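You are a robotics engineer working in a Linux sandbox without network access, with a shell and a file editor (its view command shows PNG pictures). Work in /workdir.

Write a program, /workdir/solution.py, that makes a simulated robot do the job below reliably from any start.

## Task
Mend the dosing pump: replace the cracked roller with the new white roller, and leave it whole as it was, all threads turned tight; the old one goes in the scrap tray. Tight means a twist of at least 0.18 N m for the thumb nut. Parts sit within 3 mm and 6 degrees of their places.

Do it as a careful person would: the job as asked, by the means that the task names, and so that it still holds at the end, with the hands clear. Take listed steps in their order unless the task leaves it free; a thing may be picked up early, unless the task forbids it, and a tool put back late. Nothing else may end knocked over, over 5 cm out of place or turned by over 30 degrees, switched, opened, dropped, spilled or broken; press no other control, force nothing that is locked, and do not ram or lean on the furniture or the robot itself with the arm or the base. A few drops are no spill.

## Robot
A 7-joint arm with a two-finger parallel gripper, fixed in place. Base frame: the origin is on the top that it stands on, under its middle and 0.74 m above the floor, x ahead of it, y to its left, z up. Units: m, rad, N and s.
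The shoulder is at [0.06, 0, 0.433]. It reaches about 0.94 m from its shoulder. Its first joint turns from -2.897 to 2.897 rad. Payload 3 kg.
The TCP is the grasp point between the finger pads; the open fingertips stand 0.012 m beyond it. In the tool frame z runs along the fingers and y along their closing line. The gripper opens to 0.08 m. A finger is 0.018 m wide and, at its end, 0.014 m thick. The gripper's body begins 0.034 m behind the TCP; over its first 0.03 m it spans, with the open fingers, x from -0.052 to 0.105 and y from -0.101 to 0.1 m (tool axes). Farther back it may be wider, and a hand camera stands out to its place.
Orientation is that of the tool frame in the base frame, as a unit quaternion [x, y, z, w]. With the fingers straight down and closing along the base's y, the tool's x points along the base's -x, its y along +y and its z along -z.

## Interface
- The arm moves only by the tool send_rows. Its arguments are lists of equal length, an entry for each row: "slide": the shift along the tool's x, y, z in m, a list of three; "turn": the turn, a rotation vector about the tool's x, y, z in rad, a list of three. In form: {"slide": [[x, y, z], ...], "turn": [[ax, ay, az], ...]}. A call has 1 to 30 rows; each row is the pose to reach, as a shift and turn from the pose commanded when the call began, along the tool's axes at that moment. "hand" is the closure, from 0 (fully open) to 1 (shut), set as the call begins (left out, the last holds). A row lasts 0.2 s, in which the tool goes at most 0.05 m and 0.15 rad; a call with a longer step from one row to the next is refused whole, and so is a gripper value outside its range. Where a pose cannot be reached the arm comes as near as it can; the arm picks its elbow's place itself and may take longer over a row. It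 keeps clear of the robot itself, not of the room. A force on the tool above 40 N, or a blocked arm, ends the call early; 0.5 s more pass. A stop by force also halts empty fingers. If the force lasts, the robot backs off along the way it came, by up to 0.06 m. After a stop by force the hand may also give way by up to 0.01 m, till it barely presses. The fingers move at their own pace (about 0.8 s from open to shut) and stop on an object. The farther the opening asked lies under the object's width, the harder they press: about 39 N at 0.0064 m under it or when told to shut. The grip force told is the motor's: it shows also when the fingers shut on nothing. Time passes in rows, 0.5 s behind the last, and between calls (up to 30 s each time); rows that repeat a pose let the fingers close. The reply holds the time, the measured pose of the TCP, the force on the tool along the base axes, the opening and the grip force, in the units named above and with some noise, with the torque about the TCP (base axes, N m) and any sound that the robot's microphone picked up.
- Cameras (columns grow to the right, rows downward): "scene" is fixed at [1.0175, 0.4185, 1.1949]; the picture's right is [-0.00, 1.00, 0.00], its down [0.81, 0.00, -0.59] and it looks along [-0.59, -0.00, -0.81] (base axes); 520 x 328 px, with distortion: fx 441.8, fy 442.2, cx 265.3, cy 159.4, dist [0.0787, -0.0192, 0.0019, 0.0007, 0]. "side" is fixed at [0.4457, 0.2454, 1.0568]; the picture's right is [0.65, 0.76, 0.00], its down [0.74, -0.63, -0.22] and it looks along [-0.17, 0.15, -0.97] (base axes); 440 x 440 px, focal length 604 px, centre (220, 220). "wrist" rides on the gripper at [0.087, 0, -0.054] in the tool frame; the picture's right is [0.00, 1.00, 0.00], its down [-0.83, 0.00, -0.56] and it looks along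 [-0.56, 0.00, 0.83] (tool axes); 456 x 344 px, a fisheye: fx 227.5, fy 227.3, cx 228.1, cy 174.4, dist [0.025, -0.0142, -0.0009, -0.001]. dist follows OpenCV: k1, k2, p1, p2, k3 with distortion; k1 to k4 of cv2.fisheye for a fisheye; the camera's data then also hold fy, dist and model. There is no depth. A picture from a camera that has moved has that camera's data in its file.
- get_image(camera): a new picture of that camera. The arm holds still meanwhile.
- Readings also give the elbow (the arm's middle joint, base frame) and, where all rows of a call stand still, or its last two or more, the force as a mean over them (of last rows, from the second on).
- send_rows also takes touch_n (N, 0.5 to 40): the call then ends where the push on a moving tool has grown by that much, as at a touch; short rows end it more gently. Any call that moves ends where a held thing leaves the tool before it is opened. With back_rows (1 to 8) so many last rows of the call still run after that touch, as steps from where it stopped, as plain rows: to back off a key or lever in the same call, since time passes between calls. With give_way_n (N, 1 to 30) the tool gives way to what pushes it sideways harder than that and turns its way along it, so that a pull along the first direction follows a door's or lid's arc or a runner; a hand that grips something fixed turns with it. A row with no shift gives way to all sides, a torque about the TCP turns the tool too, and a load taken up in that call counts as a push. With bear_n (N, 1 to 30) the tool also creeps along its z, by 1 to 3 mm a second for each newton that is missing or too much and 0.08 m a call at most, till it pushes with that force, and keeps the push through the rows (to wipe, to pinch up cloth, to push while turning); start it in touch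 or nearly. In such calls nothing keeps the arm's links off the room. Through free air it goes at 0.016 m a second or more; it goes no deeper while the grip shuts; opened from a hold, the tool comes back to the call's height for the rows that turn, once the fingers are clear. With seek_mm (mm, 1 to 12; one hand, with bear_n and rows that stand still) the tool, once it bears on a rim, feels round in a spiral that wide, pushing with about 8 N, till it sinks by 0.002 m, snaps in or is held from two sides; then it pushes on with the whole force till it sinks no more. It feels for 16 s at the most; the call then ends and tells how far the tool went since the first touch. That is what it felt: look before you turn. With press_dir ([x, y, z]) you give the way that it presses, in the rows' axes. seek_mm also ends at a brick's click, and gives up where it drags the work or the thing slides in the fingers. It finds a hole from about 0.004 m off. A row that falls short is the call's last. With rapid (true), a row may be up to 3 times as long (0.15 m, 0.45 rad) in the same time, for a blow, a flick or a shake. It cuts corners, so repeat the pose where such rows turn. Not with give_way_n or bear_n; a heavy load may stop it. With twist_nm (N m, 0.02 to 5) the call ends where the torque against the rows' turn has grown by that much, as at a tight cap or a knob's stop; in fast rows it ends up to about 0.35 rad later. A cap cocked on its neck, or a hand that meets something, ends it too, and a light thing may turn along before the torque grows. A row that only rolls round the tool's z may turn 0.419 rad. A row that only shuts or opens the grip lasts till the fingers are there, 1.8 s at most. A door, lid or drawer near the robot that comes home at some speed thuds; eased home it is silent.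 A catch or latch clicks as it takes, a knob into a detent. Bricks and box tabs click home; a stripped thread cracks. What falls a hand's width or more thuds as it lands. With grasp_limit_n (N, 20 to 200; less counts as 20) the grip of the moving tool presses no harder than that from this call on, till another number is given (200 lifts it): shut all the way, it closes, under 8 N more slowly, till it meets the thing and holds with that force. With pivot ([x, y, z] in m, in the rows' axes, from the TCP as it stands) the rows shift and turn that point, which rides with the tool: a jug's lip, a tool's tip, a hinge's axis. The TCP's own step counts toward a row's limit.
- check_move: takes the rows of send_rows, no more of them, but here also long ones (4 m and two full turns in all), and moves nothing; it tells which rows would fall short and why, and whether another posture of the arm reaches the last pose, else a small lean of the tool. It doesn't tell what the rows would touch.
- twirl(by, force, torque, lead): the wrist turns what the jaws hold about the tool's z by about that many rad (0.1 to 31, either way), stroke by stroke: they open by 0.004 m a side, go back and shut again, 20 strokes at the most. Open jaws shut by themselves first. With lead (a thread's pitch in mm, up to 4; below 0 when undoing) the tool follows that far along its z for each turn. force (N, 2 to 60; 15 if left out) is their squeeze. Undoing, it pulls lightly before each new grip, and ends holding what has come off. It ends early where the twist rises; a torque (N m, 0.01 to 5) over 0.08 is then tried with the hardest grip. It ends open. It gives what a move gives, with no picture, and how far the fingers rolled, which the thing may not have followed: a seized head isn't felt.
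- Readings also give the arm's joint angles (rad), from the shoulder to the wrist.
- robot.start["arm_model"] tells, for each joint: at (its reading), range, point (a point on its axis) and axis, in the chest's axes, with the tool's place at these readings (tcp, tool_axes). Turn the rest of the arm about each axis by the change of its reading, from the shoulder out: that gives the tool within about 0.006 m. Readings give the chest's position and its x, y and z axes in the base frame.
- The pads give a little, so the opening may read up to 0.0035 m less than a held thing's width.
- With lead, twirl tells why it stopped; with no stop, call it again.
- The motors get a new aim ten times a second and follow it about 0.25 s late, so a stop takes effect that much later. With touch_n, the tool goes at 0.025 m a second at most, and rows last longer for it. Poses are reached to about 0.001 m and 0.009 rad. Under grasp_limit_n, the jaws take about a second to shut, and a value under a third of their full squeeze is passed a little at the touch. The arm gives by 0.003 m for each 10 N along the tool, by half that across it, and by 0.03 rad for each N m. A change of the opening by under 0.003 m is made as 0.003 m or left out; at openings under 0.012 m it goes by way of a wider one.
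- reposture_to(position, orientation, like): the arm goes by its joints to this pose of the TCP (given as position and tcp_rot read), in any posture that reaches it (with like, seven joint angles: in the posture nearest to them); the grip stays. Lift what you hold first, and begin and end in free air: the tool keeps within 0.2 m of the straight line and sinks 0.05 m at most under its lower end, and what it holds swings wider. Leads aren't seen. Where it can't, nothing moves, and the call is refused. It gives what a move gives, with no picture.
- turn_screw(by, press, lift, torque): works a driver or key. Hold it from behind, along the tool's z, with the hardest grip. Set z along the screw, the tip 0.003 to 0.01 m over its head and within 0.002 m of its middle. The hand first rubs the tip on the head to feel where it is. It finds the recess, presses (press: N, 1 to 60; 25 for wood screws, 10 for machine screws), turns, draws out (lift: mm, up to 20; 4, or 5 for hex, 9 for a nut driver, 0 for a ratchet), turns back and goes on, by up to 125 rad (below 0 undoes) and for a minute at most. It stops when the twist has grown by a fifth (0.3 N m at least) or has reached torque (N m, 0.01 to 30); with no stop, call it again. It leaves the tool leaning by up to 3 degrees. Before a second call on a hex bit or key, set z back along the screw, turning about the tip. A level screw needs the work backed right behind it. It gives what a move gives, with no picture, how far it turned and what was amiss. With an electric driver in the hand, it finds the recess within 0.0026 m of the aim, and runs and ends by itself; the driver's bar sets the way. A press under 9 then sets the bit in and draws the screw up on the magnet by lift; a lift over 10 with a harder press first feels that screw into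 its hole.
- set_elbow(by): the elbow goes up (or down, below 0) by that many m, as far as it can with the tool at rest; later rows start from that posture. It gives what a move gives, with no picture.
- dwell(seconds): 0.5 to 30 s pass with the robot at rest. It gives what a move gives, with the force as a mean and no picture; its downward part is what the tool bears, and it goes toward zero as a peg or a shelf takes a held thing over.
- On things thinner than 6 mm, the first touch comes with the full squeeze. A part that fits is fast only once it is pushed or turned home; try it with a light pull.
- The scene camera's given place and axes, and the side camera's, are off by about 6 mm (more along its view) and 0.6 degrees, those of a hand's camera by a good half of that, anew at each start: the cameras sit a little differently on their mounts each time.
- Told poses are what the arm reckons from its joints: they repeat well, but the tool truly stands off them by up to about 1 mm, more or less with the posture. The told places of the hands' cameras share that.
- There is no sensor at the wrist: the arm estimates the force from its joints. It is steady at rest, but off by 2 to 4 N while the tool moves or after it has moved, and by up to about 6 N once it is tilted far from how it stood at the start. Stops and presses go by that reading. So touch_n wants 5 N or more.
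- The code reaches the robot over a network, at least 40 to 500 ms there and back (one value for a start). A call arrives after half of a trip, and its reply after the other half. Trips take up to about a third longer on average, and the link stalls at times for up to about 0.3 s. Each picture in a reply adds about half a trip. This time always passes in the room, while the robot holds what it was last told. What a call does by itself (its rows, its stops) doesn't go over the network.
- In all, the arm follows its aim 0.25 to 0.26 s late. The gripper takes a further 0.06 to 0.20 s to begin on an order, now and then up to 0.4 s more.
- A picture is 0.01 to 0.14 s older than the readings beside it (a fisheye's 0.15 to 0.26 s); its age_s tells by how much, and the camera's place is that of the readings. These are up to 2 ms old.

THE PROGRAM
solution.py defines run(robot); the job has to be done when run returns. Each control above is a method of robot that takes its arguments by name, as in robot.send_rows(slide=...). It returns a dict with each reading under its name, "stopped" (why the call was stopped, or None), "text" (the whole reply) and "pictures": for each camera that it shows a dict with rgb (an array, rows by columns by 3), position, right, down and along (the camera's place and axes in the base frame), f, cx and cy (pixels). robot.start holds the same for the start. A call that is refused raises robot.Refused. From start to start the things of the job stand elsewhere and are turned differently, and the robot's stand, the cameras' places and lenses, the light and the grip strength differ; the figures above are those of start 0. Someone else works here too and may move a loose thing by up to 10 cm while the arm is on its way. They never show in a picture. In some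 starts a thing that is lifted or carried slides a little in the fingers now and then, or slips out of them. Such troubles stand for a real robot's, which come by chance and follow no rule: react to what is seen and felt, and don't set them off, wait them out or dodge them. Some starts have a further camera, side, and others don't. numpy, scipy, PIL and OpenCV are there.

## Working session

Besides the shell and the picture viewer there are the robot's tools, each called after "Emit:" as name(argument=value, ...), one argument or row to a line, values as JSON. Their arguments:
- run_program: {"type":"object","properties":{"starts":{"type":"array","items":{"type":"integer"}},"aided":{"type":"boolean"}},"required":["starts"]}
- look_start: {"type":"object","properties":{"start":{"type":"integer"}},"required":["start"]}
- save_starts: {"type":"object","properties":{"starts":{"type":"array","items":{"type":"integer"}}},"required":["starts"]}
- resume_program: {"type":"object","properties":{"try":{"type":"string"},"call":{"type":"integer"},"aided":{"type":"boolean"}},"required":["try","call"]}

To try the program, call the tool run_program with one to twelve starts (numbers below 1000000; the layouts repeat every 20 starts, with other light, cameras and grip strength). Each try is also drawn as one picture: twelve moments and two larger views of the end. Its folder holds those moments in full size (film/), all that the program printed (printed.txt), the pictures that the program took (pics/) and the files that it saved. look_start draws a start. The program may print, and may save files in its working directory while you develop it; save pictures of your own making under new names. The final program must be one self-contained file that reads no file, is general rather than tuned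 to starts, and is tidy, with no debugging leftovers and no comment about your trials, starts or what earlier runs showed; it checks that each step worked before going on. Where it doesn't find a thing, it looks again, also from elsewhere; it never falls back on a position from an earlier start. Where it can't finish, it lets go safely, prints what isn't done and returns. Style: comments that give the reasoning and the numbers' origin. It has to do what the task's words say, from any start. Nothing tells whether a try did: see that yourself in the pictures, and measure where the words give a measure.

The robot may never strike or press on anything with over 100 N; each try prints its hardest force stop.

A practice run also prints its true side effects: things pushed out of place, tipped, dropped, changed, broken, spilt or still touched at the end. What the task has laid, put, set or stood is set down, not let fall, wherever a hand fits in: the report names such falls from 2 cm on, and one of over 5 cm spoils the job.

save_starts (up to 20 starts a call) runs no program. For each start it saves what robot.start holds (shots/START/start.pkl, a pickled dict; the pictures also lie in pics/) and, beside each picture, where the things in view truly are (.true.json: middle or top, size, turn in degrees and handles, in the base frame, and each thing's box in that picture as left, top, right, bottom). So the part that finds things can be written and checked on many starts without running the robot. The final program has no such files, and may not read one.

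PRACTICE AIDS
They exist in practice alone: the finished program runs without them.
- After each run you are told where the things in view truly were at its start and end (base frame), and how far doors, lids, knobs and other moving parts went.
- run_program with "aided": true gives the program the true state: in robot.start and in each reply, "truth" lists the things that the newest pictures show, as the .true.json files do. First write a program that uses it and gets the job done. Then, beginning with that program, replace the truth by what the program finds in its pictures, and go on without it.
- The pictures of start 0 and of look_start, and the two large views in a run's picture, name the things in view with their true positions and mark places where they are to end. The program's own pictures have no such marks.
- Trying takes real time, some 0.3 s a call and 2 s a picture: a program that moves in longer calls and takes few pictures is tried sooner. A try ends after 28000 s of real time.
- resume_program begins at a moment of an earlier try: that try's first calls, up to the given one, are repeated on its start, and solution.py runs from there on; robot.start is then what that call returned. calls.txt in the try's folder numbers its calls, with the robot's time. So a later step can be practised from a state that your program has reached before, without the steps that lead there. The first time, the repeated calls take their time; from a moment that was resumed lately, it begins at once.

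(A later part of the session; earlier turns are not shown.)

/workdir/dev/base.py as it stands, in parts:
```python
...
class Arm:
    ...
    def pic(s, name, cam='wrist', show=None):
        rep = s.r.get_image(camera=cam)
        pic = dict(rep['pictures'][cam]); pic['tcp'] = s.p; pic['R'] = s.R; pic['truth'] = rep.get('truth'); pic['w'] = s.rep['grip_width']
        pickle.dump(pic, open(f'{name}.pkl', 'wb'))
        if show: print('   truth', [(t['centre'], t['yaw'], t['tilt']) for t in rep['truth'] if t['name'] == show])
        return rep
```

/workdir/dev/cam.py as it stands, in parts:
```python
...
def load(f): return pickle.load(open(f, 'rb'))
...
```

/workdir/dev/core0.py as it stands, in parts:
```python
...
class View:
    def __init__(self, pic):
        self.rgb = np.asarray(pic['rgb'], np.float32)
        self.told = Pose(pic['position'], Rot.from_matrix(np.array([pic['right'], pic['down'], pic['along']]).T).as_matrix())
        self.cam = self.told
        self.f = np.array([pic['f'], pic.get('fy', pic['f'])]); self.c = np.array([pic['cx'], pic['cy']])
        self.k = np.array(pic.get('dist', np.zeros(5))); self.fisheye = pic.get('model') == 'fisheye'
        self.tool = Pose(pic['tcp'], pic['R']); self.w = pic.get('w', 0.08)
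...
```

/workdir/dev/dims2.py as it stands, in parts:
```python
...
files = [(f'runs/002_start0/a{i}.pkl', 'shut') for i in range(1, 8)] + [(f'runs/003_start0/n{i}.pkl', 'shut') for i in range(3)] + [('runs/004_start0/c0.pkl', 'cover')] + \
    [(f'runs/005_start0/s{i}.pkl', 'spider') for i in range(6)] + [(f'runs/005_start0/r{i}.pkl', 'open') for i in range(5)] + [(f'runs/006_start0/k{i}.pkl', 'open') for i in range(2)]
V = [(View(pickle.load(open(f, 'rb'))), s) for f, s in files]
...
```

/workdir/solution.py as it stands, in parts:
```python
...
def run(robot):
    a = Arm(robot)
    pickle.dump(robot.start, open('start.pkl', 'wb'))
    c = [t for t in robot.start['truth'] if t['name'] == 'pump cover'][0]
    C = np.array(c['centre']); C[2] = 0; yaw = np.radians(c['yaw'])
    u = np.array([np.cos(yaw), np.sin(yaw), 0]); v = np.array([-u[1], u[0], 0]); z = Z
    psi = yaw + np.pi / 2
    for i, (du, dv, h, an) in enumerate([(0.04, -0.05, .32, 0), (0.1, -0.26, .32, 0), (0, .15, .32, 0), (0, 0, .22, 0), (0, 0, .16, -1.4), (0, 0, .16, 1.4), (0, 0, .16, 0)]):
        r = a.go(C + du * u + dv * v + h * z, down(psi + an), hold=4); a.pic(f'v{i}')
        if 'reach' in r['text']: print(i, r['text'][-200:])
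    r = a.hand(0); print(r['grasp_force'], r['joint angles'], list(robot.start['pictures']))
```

View /workdir/v/m.png

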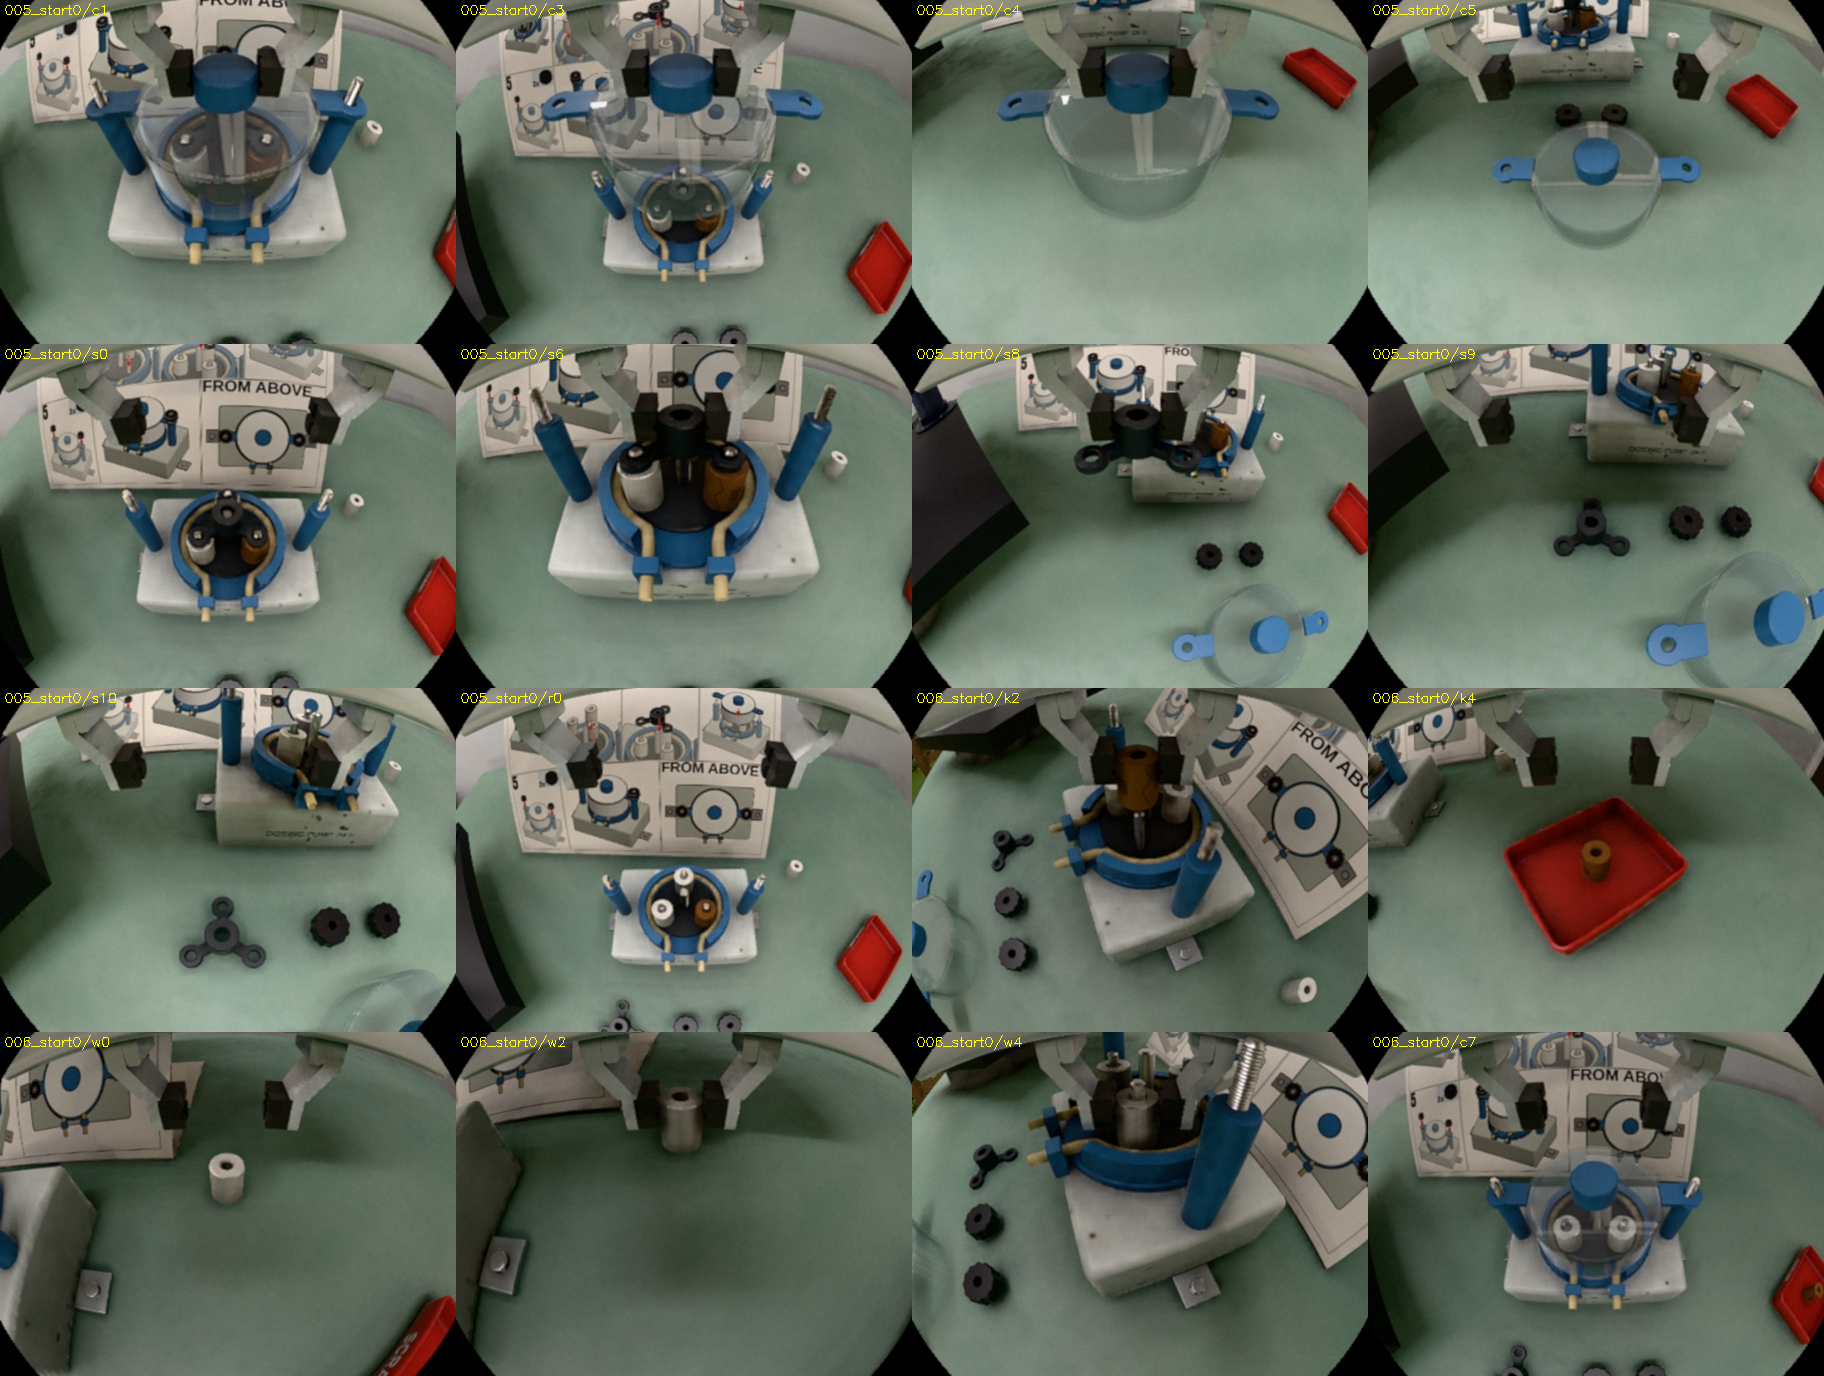

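```bash
mkdir -p /workdir/src && cd /workdir && cat > src/10_geometry.py <<'E'
from collections import namedtuple
from functools import cached_property

import cv2
import numpy as np
from scipy.spatial.transform import Rotation

MM = 0.001
UP = np.array([0.0, 0.0, 1.0])


# ------------------------------------------------------------------ geometry

class Pose:
    """A rigid frame. Calling it maps points out of the frame, local() maps them into it."""

    def __init__(self, p=(0, 0, 0), R=np.eye(3)):
        self.p, self.R = np.array(p, float), np.array(R, float)

    def __call__(self, points):
        return np.asarray(points) @ self.R.T + self.p

    def __mul__(self, other):
        return Pose(self(other.p), self.R @ other.R)

    def local(self, points):
        return (np.asarray(points) - self.p) @ self.R

    def inv(self):
        return Pose(-self.p @ self.R, self.R.T)

    def nudged(self, step):
        """Moved by a shift and a rotation vector (six numbers) in its own axes."""
        return self * Pose(step[:3], Rotation.from_rotvec(step[3:]).as_matrix())

    def step_to(self, other):
        """The six numbers that nudge this frame into the other."""
        return np.r_[self.local(other.p), Rotation.from_matrix(self.R.T @ other.R).as_rotvec()]

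    def shifted(self, by):
        return Pose(self.p + by, self.R)

    def at_height(self, z):
        return Pose([*self.p[:2], z], self.R)

    @property
    def yaw(self):
        """Taken from the y axis, which stays level on a tool that leans."""
        return np.arctan2(-self.R[0, 1], self.R[1, 1])


def turned(axis, angle):
    return Pose(R=Rotation.from_euler(axis, angle).as_matrix())


def wrapped(angle, period=2 * np.pi):
    return (angle + period / 2) % period - period / 2


# Everything is modelled by upright cylinders and boxes. tone is the colour class (None: it only
# hides what is behind it); edges names the outlines worth measuring: top, sides and bottom.
Solid = namedtuple("Solid", "frame half round tone edges")
Body = namedtuple("Body", "solids pose")


def box(hx, hy, z0, z1, tone=None, edges="", at=(0, 0), yaw=0.0):
    """Half sizes, heights and place in mm."""
    frame = Pose(MM * np.array([*at, (z0 + z1) / 2])) * turned("z", yaw)
    return Solid(frame, MM * np.array([hx, hy, (z1 - z0) / 2]), False, tone, edges)


def cylinder(radius, z0, z1, tone=None, edges="", at=(0, 0)):
    return box(radius, radius, z0, z1, tone, edges, at)._replace(round=True)


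def cast(eye, rays, body, shrink=0.0):
    """For each ray from the eye: at which multiple of it the body is met, and which solid."""
    depth, which = np.full(len(rays), np.inf), np.full(len(rays), -1)
    for i, solid in enumerate(body.solids):
        frame, half = body.pose * solid.frame, np.maximum(solid.half - shrink, 0)
        o, d = frame.local(eye), (rays @ frame.R).T + 1e-12
        near, far = 0.0, depth
        if solid.round:
            a, b = d[0] ** 2 + d[1] ** 2, o[0] * d[0] + o[1] * d[1]
            root = np.sqrt(np.maximum(b * b - a * (o[0] ** 2 + o[1] ** 2 - half[0] ** 2), 0))
            near, far = np.maximum((-b - root) / a, near), np.minimum((root - b) / a, far)
        for k in (2,) if solid.round else (0, 1, 2):
            t0, t1 = (-half[k] - o[k]) / d[k], (half[k] - o[k]) / d[k]
            near, far = np.maximum(near, np.minimum(t0, t1)), np.minimum(far, np.maximum(t0, t1))
        hit = near < far
        depth[hit], which[hit] = near[hit], i
    return depth, which


def clearance(points, bodies):
    """Each point's distance from the nearest of the bodies, negative inside one."""
    least = np.full(len(points), np.inf)
    for body in bodies:
        for solid in body.solids:
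            x, y, z = np.abs((body.pose * solid.frame).local(points)).T
            hx, hy, hz = solid.half
            out = np.array([np.hypot(x, y) - hx, z - hz] if solid.round else [x - hx, y - hy, z - hz])
            gap = np.linalg.norm(np.maximum(out, 0), axis=0) + np.minimum(out.max(0), 0)
            least = np.minimum(least, gap)
    return least


def corners(solids):
    signs = np.array([(x, y, z) for x in (-1, 1) for y in (-1, 1) for z in (-1, 1)])
    return np.vstack([solid.frame(signs * solid.half) for solid in solids])


def outline(body, eye):
    """Points on the body's edges as seen from the eye, and the edges' directions, in its frame."""
    points, tangents = [], []
    angle = np.linspace(0, 2 * np.pi, 40, endpoint=False)
    ring = np.c_[np.cos(angle), np.sin(angle), 0 * angle]
    line = np.linspace(-0.8, 0.8, 14)[:, None]
    for solid in body.solids:
        runs = []
        for z in [z for z, name in ((UP, "t"), (-UP, "b")) if name in solid.edges]:
            if solid.round:
                runs.append((ring + z, np.cross(UP, ring)))
            else:
                runs += [(o + z + line * np.cross(UP, o), np.cross(UP, o)) for o in ring[::10]]
        if "s" in solid.edges:  # where the lines of sight graze a cylinder
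            x, y, _ = (body.pose * solid.frame).local(eye)
            spread = np.arccos(min(solid.half[0] / np.hypot(x, y), 1))
            runs += [([np.cos(a), np.sin(a), 0] + line * UP, UP)
                     for a in np.arctan2(y, x) + np.array([-spread, spread])]
        for run, tangent in runs:
            points.append(solid.frame(run * solid.half))
            tangents.append(np.broadcast_to(tangent, run.shape) @ solid.frame.R.T)
    return np.vstack(points), np.vstack(tangents)
E
cat > src/20_parts.py <<'E'


# ------------------------------------------------------------------ the things of the job
# Sizes are those of this make of pump, in mm. The pump's frame lies on the table under the shaft,
# x along the studs and y away from the tube clamps. A loose thing's frame is the middle of its foot.

STUDS = [(-66, 0), (66, 0)]
PIN_ANGLES = np.radians([90, 210, 330])
PINS = [(24 * np.cos(a), 24 * np.sin(a)) for a in PIN_ANGLES]

HOUSING = [
    box(77.7, 54.7, 0, 47.7, "white", "t"),  # up to its rounded edge
    box(75, 52, 47, 51, "white"),
    box(101, 14, 0, 8),  # the lugs that bolt it down
    cylinder(49.7, 51.2, 55, "blue", "b"),
    cylinder(48, 55, 68.2, "blue", "t"),
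    cylinder(40.9, 55, 68.3, None, "t"),  # the well that the rollers run in
    cylinder(3, 60, 100),  # shaft
    *[cylinder(3, 60, 94, at=pin) for pin in PINS],
    *[cylinder(7.6, 51.2, 106.7, "blue", "tsb", stud) for stud in STUDS],
    *[cylinder(3, 106.7, 125, at=stud) for stud in STUDS],
    *[box(5.8, 4, 50, 68.2, "blue", "t", (x, -54.1)) for x in (-16, 16)],
    *[box(3.5, 15, 60, 67, at=(x, -54)) for x in (-16, 16)],  # tube ends
]
NUT_SOLIDS = [cylinder(13.3, 6.5, 16, "black", "tsb"), cylinder(7, 0, 6.5, "black"), cylinder(3.5, 15, 16.1)]
COVER_SOLIDS = [
    cylinder(14.7, 43.2, 58, "blue", "tsb"),
    cylinder(47.3, 0, 42.2),  # clear
    *[cylinder(10.1, 37.8, 42, "blue", "tb", stud) for stud in STUDS],
    *[cylinder(4, 41, 42.1, None, "t", stud) for stud in STUDS],
    *[box(10, 10.1, 37.8, 42, "blue", at=(x, 0)) for x in (-56, 56)],
]
SPIDER_SOLIDS = [
    cylinder(10.8, 0, 18, "black", "tsb"),
    cylinder(4, 17, 18.1, None, "t"),
    *[cylinder(7.7, 0, 5.2, "black", "tb", pin) for pin in PINS],
    *[cylinder(4, 4, 5.3, None, "t", pin) for pin in PINS],
    *[box(6, 4.5, 0, 5.2, "black", at=0.6 * np.array(pin), yaw=a) for pin, a in zip(PINS, PIN_ANGLES)],
]


def roller_solids(tone):
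    return [cylinder(10, 0, 26, tone, "tsb"), cylinder(4, -0.1, 26.1, None, "tb")]


TRAY_SOLIDS = [box(55, 45, 0, 22, "red", "t")]


def hand_solids(opening):
    """The hand in the tool frame, from the pads up to the wrist."""
    pad = opening / 2 / MM
    return [
        *[box(9, 7, -10, 12, at=(0, side * (pad + 7))) for side in (-1, 1)],
        *[box(12, 14, -36, -8, at=(0, side * (pad + 18))) for side in (-1, 1)],
        box(19, 101, -60, -34),
        box(23, 101, -107, -60),
        box(16, 16, -80, -44, at=(-36, 0)),
    ]
E
cat > dev/tones.py <<'E'
import glob, pickle, json
for f in sorted(glob.glob('src/[12]*.py')): exec(open(f).read())
np.set_printoptions(precision=2, suppress=True, linewidth=200)
def rays_of(pic):
    h,w=pic['rgb'].shape[:2]; px=np.dstack(np.meshgrid(np.arange(w),np.arange(h))).reshape(-1,1,2).astype(np.float64)
    K=np.array([[pic['f'],0,pic['cx']],[0,pic.get('fy',pic['f']),pic['cy']],[0,0,1]])
    q=(cv2.fisheye.undistortPoints if pic.get('model')=='fisheye' else cv2.undistortPoints)(px,K,np.array(pic.get('dist',[0.]*5)))[:,0]
    return np.c_[q,np.ones(len(q))]@np.array([pic['right'],pic['down'],pic['along']])
def table_col(rgb):
    s=cv2.blur(rgb.astype(np.float32),(5,5))[::3,::3].reshape(-1,3)+4; L=np.log(s); a=L[:,0]-L[:,1]; b=L[:,2]-L[:,1]
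    m=(-(a+b)/2>0.1)&(np.abs(b-a)<0.45)&(b>-0.4)&(s[:,1]>45)
    return np.median(s[m],0), m.mean()
def report(name,pic,truth,pump=None):
    S={'white roller':roller_solids('roller'),'cracked roller':roller_solids('brown'),'roller spider':SPIDER_SOLIDS,'pump cover':COVER_SOLIDS,'thumb nut':NUT_SOLIDS,'scrap tray':TRAY_SOLIDS}
    B=[]
    for t in truth:
        if t['name'] in S and 'centre' in t:
            p=Pose([*t['centre'][:2],t['foot_top_z'][0]])*turned('z',np.radians(t['yaw']))
            if t['name']=='roller spider': p=p*Pose([0,-.006,0])
            B.append(Body(S[t['name']],p))
            if t['name']=='pump cover' and pump is None: pump=p.at_height(0)
    if pump is None: return
    B.append(Body(HOUSING,pump))
    if 'tcp' in pic: B.append(Body(hand_solids(pic['w']),Pose(pic['tcp'],pic['R'])))
    R=rays_of(pic); best=np.full(len(R),np.inf); tone=np.full(len(R),'',object)
    for b in B:
        d,i=cast(np.array(pic['position']),R,b); m=d<best; best[m]=d[m]; tone[m]=np.array([str(s.tone) for s in b.solids],object)[i[m]]
    rgb=pic['rgb'].astype(np.float32); T,fr=table_col(rgb); L=np.log((cv2.GaussianBlur(rgb,(0,0),.7)+4)/T)
    F=np.dstack([L.mean(2),L[...,2]-L[...,0],(L[...,0]+L[...,2])/2-L[...,1]])
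    lt=np.log(T); out=f'{name:14s} T{T[1]:4.0f} {lt[2]-lt[0]:5.2f} {(lt[0]+lt[2])/2-lt[1]:5.2f}'
    for t in ('blue','black','white','roller','brown','red'):
        m=cv2.erode((tone==t).reshape(rgb.shape[:2]).astype(np.uint8),np.ones((3,3)))>0
        out+=f' |{t[:3]} '+(' '.join(f'{x:5.2f}' for x in np.median(F[m],0)) if m.sum()>8 else ' '*17)
    print(out)
for s in (102,104,107,108,109,110,111,113,115,119):
    for v in (0,5):
        p=pickle.load(open(f'runs/010_start{s}/v{v}.pkl','rb')); report(f'{s}v{v}',p,p['truth'])
pump0 = Pose([0.17324, 0.42073, 0])*turned('z', np.pi / 4)
for f in ['005_start0/'+x for x in 'c3 c5 s6 s8 s9 s10 r0'.split()]+['006_start0/'+x for x in 'k2 k4 w0 w2 w4'.split()]:
    p=pickle.load(open(f'runs/{f}.pkl','rb')); p['position']=np.array(p['position'])-.00074*np.array(p['right'])-.00328*np.array(p['down']); report(f[-8:],p,p['truth'],pump0)
for s in range(20):
    d=pickle.load(open(f'shots/{s}/start.pkl','rb')); out=f'{s}'
    for c,p in d['pictures'].items():
        T,fr=table_col(p['rgb']); lt=np.log(T); out+=f'  {c} {T[1]:4.0f} {lt[2]-lt[0]:5.2f} {(lt[0]+lt[2])/2-lt[1]:5.2f} {fr:.2f}'
    print(out)
E
python dev/tones.py
```

```text
102v0          T 122 -0.13 -0.17 |blu -0.31  0.86  0.04 |bla -1.00 -0.26  0.09 |whi  0.22 -0.03  0.13 |rol  0.07 -0.11  0.12 |bro                   |red -0.60 -1.38  0.62
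102v5          T 107 -0.14 -0.16 |blu -0.20  0.96 -0.00 |bla -1.58 -0.50  0.05 |whi  0.39 -0.04  0.12 |rol                   |bro                   |red -0.66 -1.52  0.60
104v0          T 116  0.09 -0.17 |blu -0.26  0.92 -0.02 |bla -1.36  0.03  0.00 |whi  0.34 -0.06  0.13 |rol -0.59 -0.10  0.02 |bro                   |red -1.09 -2.35  0.73
104v5          T 111  0.08 -0.15 |blu -0.68  1.23 -0.13 |bla -1.55 -0.05  0.10 |whi  0.27 -0.06  0.11 |rol -0.34 -0.11  0.04 |bro                   |red                  
107v0          T 124 -0.04 -0.15 |blu -0.40  0.96 -0.01 |bla -1.39 -0.01  0.18 |whi  0.31 -0.06  0.12 |rol  0.37 -0.08  0.12 |bro                   |red -1.10 -2.13  0.77
107v5          T 166 -0.07 -0.12 |blu -0.92  1.40 -0.16 |bla -1.72 -0.19  0.16 |whi  0.02 -0.03  0.10 |rol                   |bro                   |red                  
108v0          T 152 -0.02 -0.15 |blu -0.40  0.86  0.02 |bla -1.40 -0.23  0.14 |whi  0.38 -0.04  0.12 |rol -0.55 -0.21  0.10 |bro                   |red -0.83 -1.86  0.69
108v5          T 174 -0.02 -0.13 |blu -0.87  1.10 -0.09 |bla -1.46 -0.21  0.14 |whi  0.20 -0.05  0.10 |rol -0.46 -0.16  0.07 |bro                   |red                  
109v0          T 135  0.12 -0.15 |blu -0.58  0.97 -0.02 |bla -1.11 -0.08  0.12 |whi  0.30 -0.06  0.13 |rol                   |bro                   |red -1.27 -2.33  0.88
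109v5          T 134  0.12 -0.14 |blu -0.38  0.99 -0.06 |bla -1.69  0.10  0.14 |whi  0.30 -0.08  0.11 |rol -1.23 -0.17 -0.01 |bro                   |red                  
110v0          T 135  0.16 -0.15 |blu -0.42  0.97 -0.02 |bla -1.38  0.12  0.18 |whi  0.41 -0.07  0.13 |rol  0.67 -0.13  0.14 |bro                   |red -0.13 -0.91  0.57
110v5          T 116  0.15 -0.14 |blu -0.36  1.08 -0.07 |bla -1.45  0.22  0.22 |whi  0.40 -0.08  0.13 |rol  0.37 -0.10  0.11 |bro                   |red -0.40 -1.20  0.69
111v0          T 138  0.04 -0.16 |blu -0.47  0.90 -0.00 |bla -1.27 -0.06  0.16 |whi  0.24 -0.06  0.12 |rol  0.19 -0.11  0.12 |bro                   |red -1.19 -2.23  0.74
111v5          T 142  0.03 -0.15 |blu -0.51  0.96 -0.02 |bla -1.67 -0.11  0.15 |whi  0.22 -0.05  0.11 |rol  0.41 -0.10  0.11 |bro                   |red                  
113v0          T 119  0.06 -0.15 |blu -0.23  0.77  0.02 |bla -1.24 -0.16  0.14 |whi  0.27 -0.05  0.13 |rol  0.01 -0.10  0.08 |bro                   |red -1.11 -2.31  0.71
113v5          T 116  0.05 -0.13 |blu -0.37  0.93 -0.01 |bla -1.59 -0.28  0.18 |whi  0.27 -0.06  0.11 |rol                   |bro                   |red                  
115v0          T 132 -0.01 -0.15 |blu -0.38  0.87  0.03 |bla -1.10 -0.12  0.13 |whi  0.25 -0.05  0.12 |rol                   |bro                   |red -0.40 -1.01  0.50
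115v5          T 130 -0.01 -0.14 |blu -0.31  0.87  0.02 |bla -1.48 -0.34  0.16 |whi  0.29 -0.05  0.11 |rol -0.41 -0.12  0.05 |bro                   |red -0.68 -1.38  0.62
119v0          T 113  0.06 -0.15 |blu -0.52  1.01 -0.04 |bla -1.22  0.08  0.16 |whi  0.30 -0.07  0.12 |rol -0.16 -0.10  0.13 |bro                   |red -1.07 -2.03  0.88
119v5          T 124  0.05 -0.13 |blu -0.51  1.05 -0.04 |bla -1.76  0.05  0.17 |whi  0.21 -0.05  0.12 |rol                   |bro                   |red                  
tart0/c3       T 122  0.01 -0.14 |blu -0.50  0.77  0.03 |bla -0.21 -0.03  0.17 |whi  0.38 -0.06  0.13 |rol  0.01 -0.12  0.12 |bro -1.44 -2.12 -0.35 |red -0.98 -2.19  0.78
tart0/c5       T 148  0.01 -0.13 |blu -0.46  0.86  0.00 |bla -1.73 -0.35  0.07 |whi -0.28 -0.13  0.06 |rol -0.12 -0.13  0.10 |bro -1.69 -2.18 -0.37 |red -1.30 -2.14  0.75
tart0/s6       T 135  0.00 -0.13 |blu -0.82  1.22 -0.14 |bla -2.26 -0.07  0.05 |whi  0.25 -0.06  0.11 |rol -0.11 -0.17  0.10 |bro -1.57 -2.27 -0.44 |red -1.36 -1.71  0.33
tart0/s8       T 135  0.01 -0.13 |blu -0.05  0.84  0.02 |bla -1.68  0.05  0.03 |whi -0.24 -0.14  0.05 |rol  0.12 -0.13  0.10 |bro -1.57 -2.30 -0.44 |red -1.00 -2.07  0.75
tart0/s9       T 129  0.01 -0.13 |blu -0.07  0.93 -0.01 |bla -1.39 -0.03  0.11 |whi -0.36 -0.18  0.03 |rol -0.16 -0.14  0.11 |bro -1.62 -2.17 -0.37 |red -1.07 -1.95  0.56
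art0/s10       T 138  0.01 -0.13 |blu -1.42  1.46 -0.31 |bla -1.13  0.01  0.14 |whi -0.21 -0.15  0.03 |rol -0.46 -0.26  0.06 |bro                   |red                  
tart0/r0       T 130  0.02 -0.14 |blu -0.38  0.87  0.02 |bla -0.17 -0.03  0.17 |whi  0.39 -0.06  0.13 |rol  0.39 -0.12  0.14 |bro -0.78 -1.46 -0.09 |red -0.94 -2.12  0.79
tart0/k2       T 108  0.00 -0.13 |blu -0.82  1.25 -0.14 |bla -0.56 -0.01  0.15 |whi  0.27 -0.08  0.11 |rol -0.20 -0.20  0.08 |bro -1.50 -2.23 -0.40 |red                  
tart0/k4       T 120 -0.00 -0.15 |blu -1.24  1.69 -0.36 |bla -2.68  0.10 -0.55 |whi -0.43 -0.16  0.05 |rol -0.75 -0.42  0.03 |bro -0.81 -1.76 -0.19 |red -1.23 -2.12  0.72
tart0/w0       T 100 -0.00 -0.16 |blu -1.00  1.55 -0.29 |bla                   |whi -0.39 -0.14  0.04 |rol  0.16 -0.15  0.11 |bro                   |red -1.27 -1.93  0.55
tart0/w2       T  94 -0.01 -0.15 |blu                   |bla                   |whi -0.64 -0.24 -0.01 |rol -0.30 -0.25  0.08 |bro                   |red -2.97  0.01  0.15
tart0/w4       T 107 -0.01 -0.14 |blu -1.09  1.72 -0.36 |bla -0.89 -0.03  0.15 |whi  0.21 -0.08  0.12 |rol -0.64 -0.32  0.09 |bro                   |red                  
0  scene  116  0.07 -0.15 0.38  wrist  154  0.00 -0.14 0.26  side  118  0.00 -0.15 0.53
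1  scene  157  0.11 -0.13 0.44  wrist  137  0.10 -0.12 0.41  side  159  0.12 -0.13 0.56
2  scene  145 -0.10 -0.15 0.37  wrist  148  0.02 -0.15 0.40  side  133 -0.09 -0.13 0.50
3  scene  131  0.13 -0.13 0.33  wrist  148  0.03 -0.11 0.34  side  111 -0.00 -0.12 0.45
4  scene  164  0.08 -0.17 0.46  wrist  137 -0.03 -0.14 0.36  side  140 -0.00 -0.16 0.52
5  scene  120 -0.01 -0.16 0.45  wrist  109 -0.05 -0.16 0.32  side  150  0.00 -0.15 0.62
6  scene  150  0.08 -0.15 0.36  wrist  147  0.06 -0.15 0.35  side  153  0.07 -0.15 0.57
7  scene  146 -0.00 -0.16 0.46  wrist  162 -0.03 -0.17 0.42  side  159 -0.11 -0.14 0.58
8  scene  157  0.11 -0.15 0.55  wrist  164  0.07 -0.14 0.48  side  163  0.07 -0.13 0.54
9  scene  156 -0.13 -0.16 0.47  wrist  164 -0.04 -0.16 0.42  side  145 -0.06 -0.17 0.62
10  scene  138 -0.02 -0.16 0.39  wrist  132 -0.00 -0.16 0.39  side  142  0.01 -0.15 0.65
11  scene  138  0.06 -0.15 0.34  wrist  143  0.10 -0.15 0.45  side  150  0.06 -0.13 0.67
12  scene  114 -0.02 -0.17 0.33  wrist  127  0.03 -0.17 0.43  side  100  0.02 -0.17 0.38
13  scene  106  0.11 -0.15 0.46  wrist  150  0.07 -0.12 0.35  side  139  0.07 -0.13 0.49
14  scene  111 -0.08 -0.15 0.31  wrist   92 -0.07 -0.16 0.28  side  128  0.00 -0.15 0.66
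15  scene  111  0.04 -0.18 0.32  wrist  118  0.07 -0.21 0.51  side  112  0.12 -0.18 0.57
16  scene  134 -0.00 -0.17 0.40  wrist  139 -0.13 -0.16 0.24  side  128 -0.04 -0.18 0.63
17  scene  130  0.08 -0.16 0.38  wrist  163  0.16 -0.16 0.37  side  133  0.06 -0.15 0.53
18  scene  124 -0.03 -0.15 0.43  wrist  122 -0.03 -0.14 0.37  side  107  0.02 -0.14 0.65
19  scene  175 -0.02 -0.15 0.39  wrist  152 -0.02 -0.16 0.45  side  159  0.00 -0.16 0.52
```

```bash
cd /workdir && cat > /tmp/t.py <<'E'
src=open('dev/tones.py').read(); exec(src[:src.index('def report')])
fs=['010_start104/v2','010_start115/v4','010_start108/v5','010_start109/v2','006_start0/w0','006_start0/w2','010_start102/v1','005_start0/s10','010_start107/v0','010_start119/v2','010_start113/v1','010_start110/v0']
ims=[]
for f in fs:
    rgb=pickle.load(open(f'runs/{f}.pkl','rb'))['rgb'][::-1,::-1].astype(np.float32); T,_=table_col(rgb); L=np.log((cv2.GaussianBlur(rgb,(0,0),.7)+4)/T)
    rg=L[...,0]-L[...,1]
    ims.append(cv2.applyColorMap(np.clip((rg+.15)/.45*255,0,255).astype(np.uint8),cv2.COLORMAP_JET))
cv2.imwrite('v/m.png',np.vstack([np.hstack(ims[i:i+4]) for i in (0,4,8)]))
E
python /tmp/t.py
```

```text
(no output)
```

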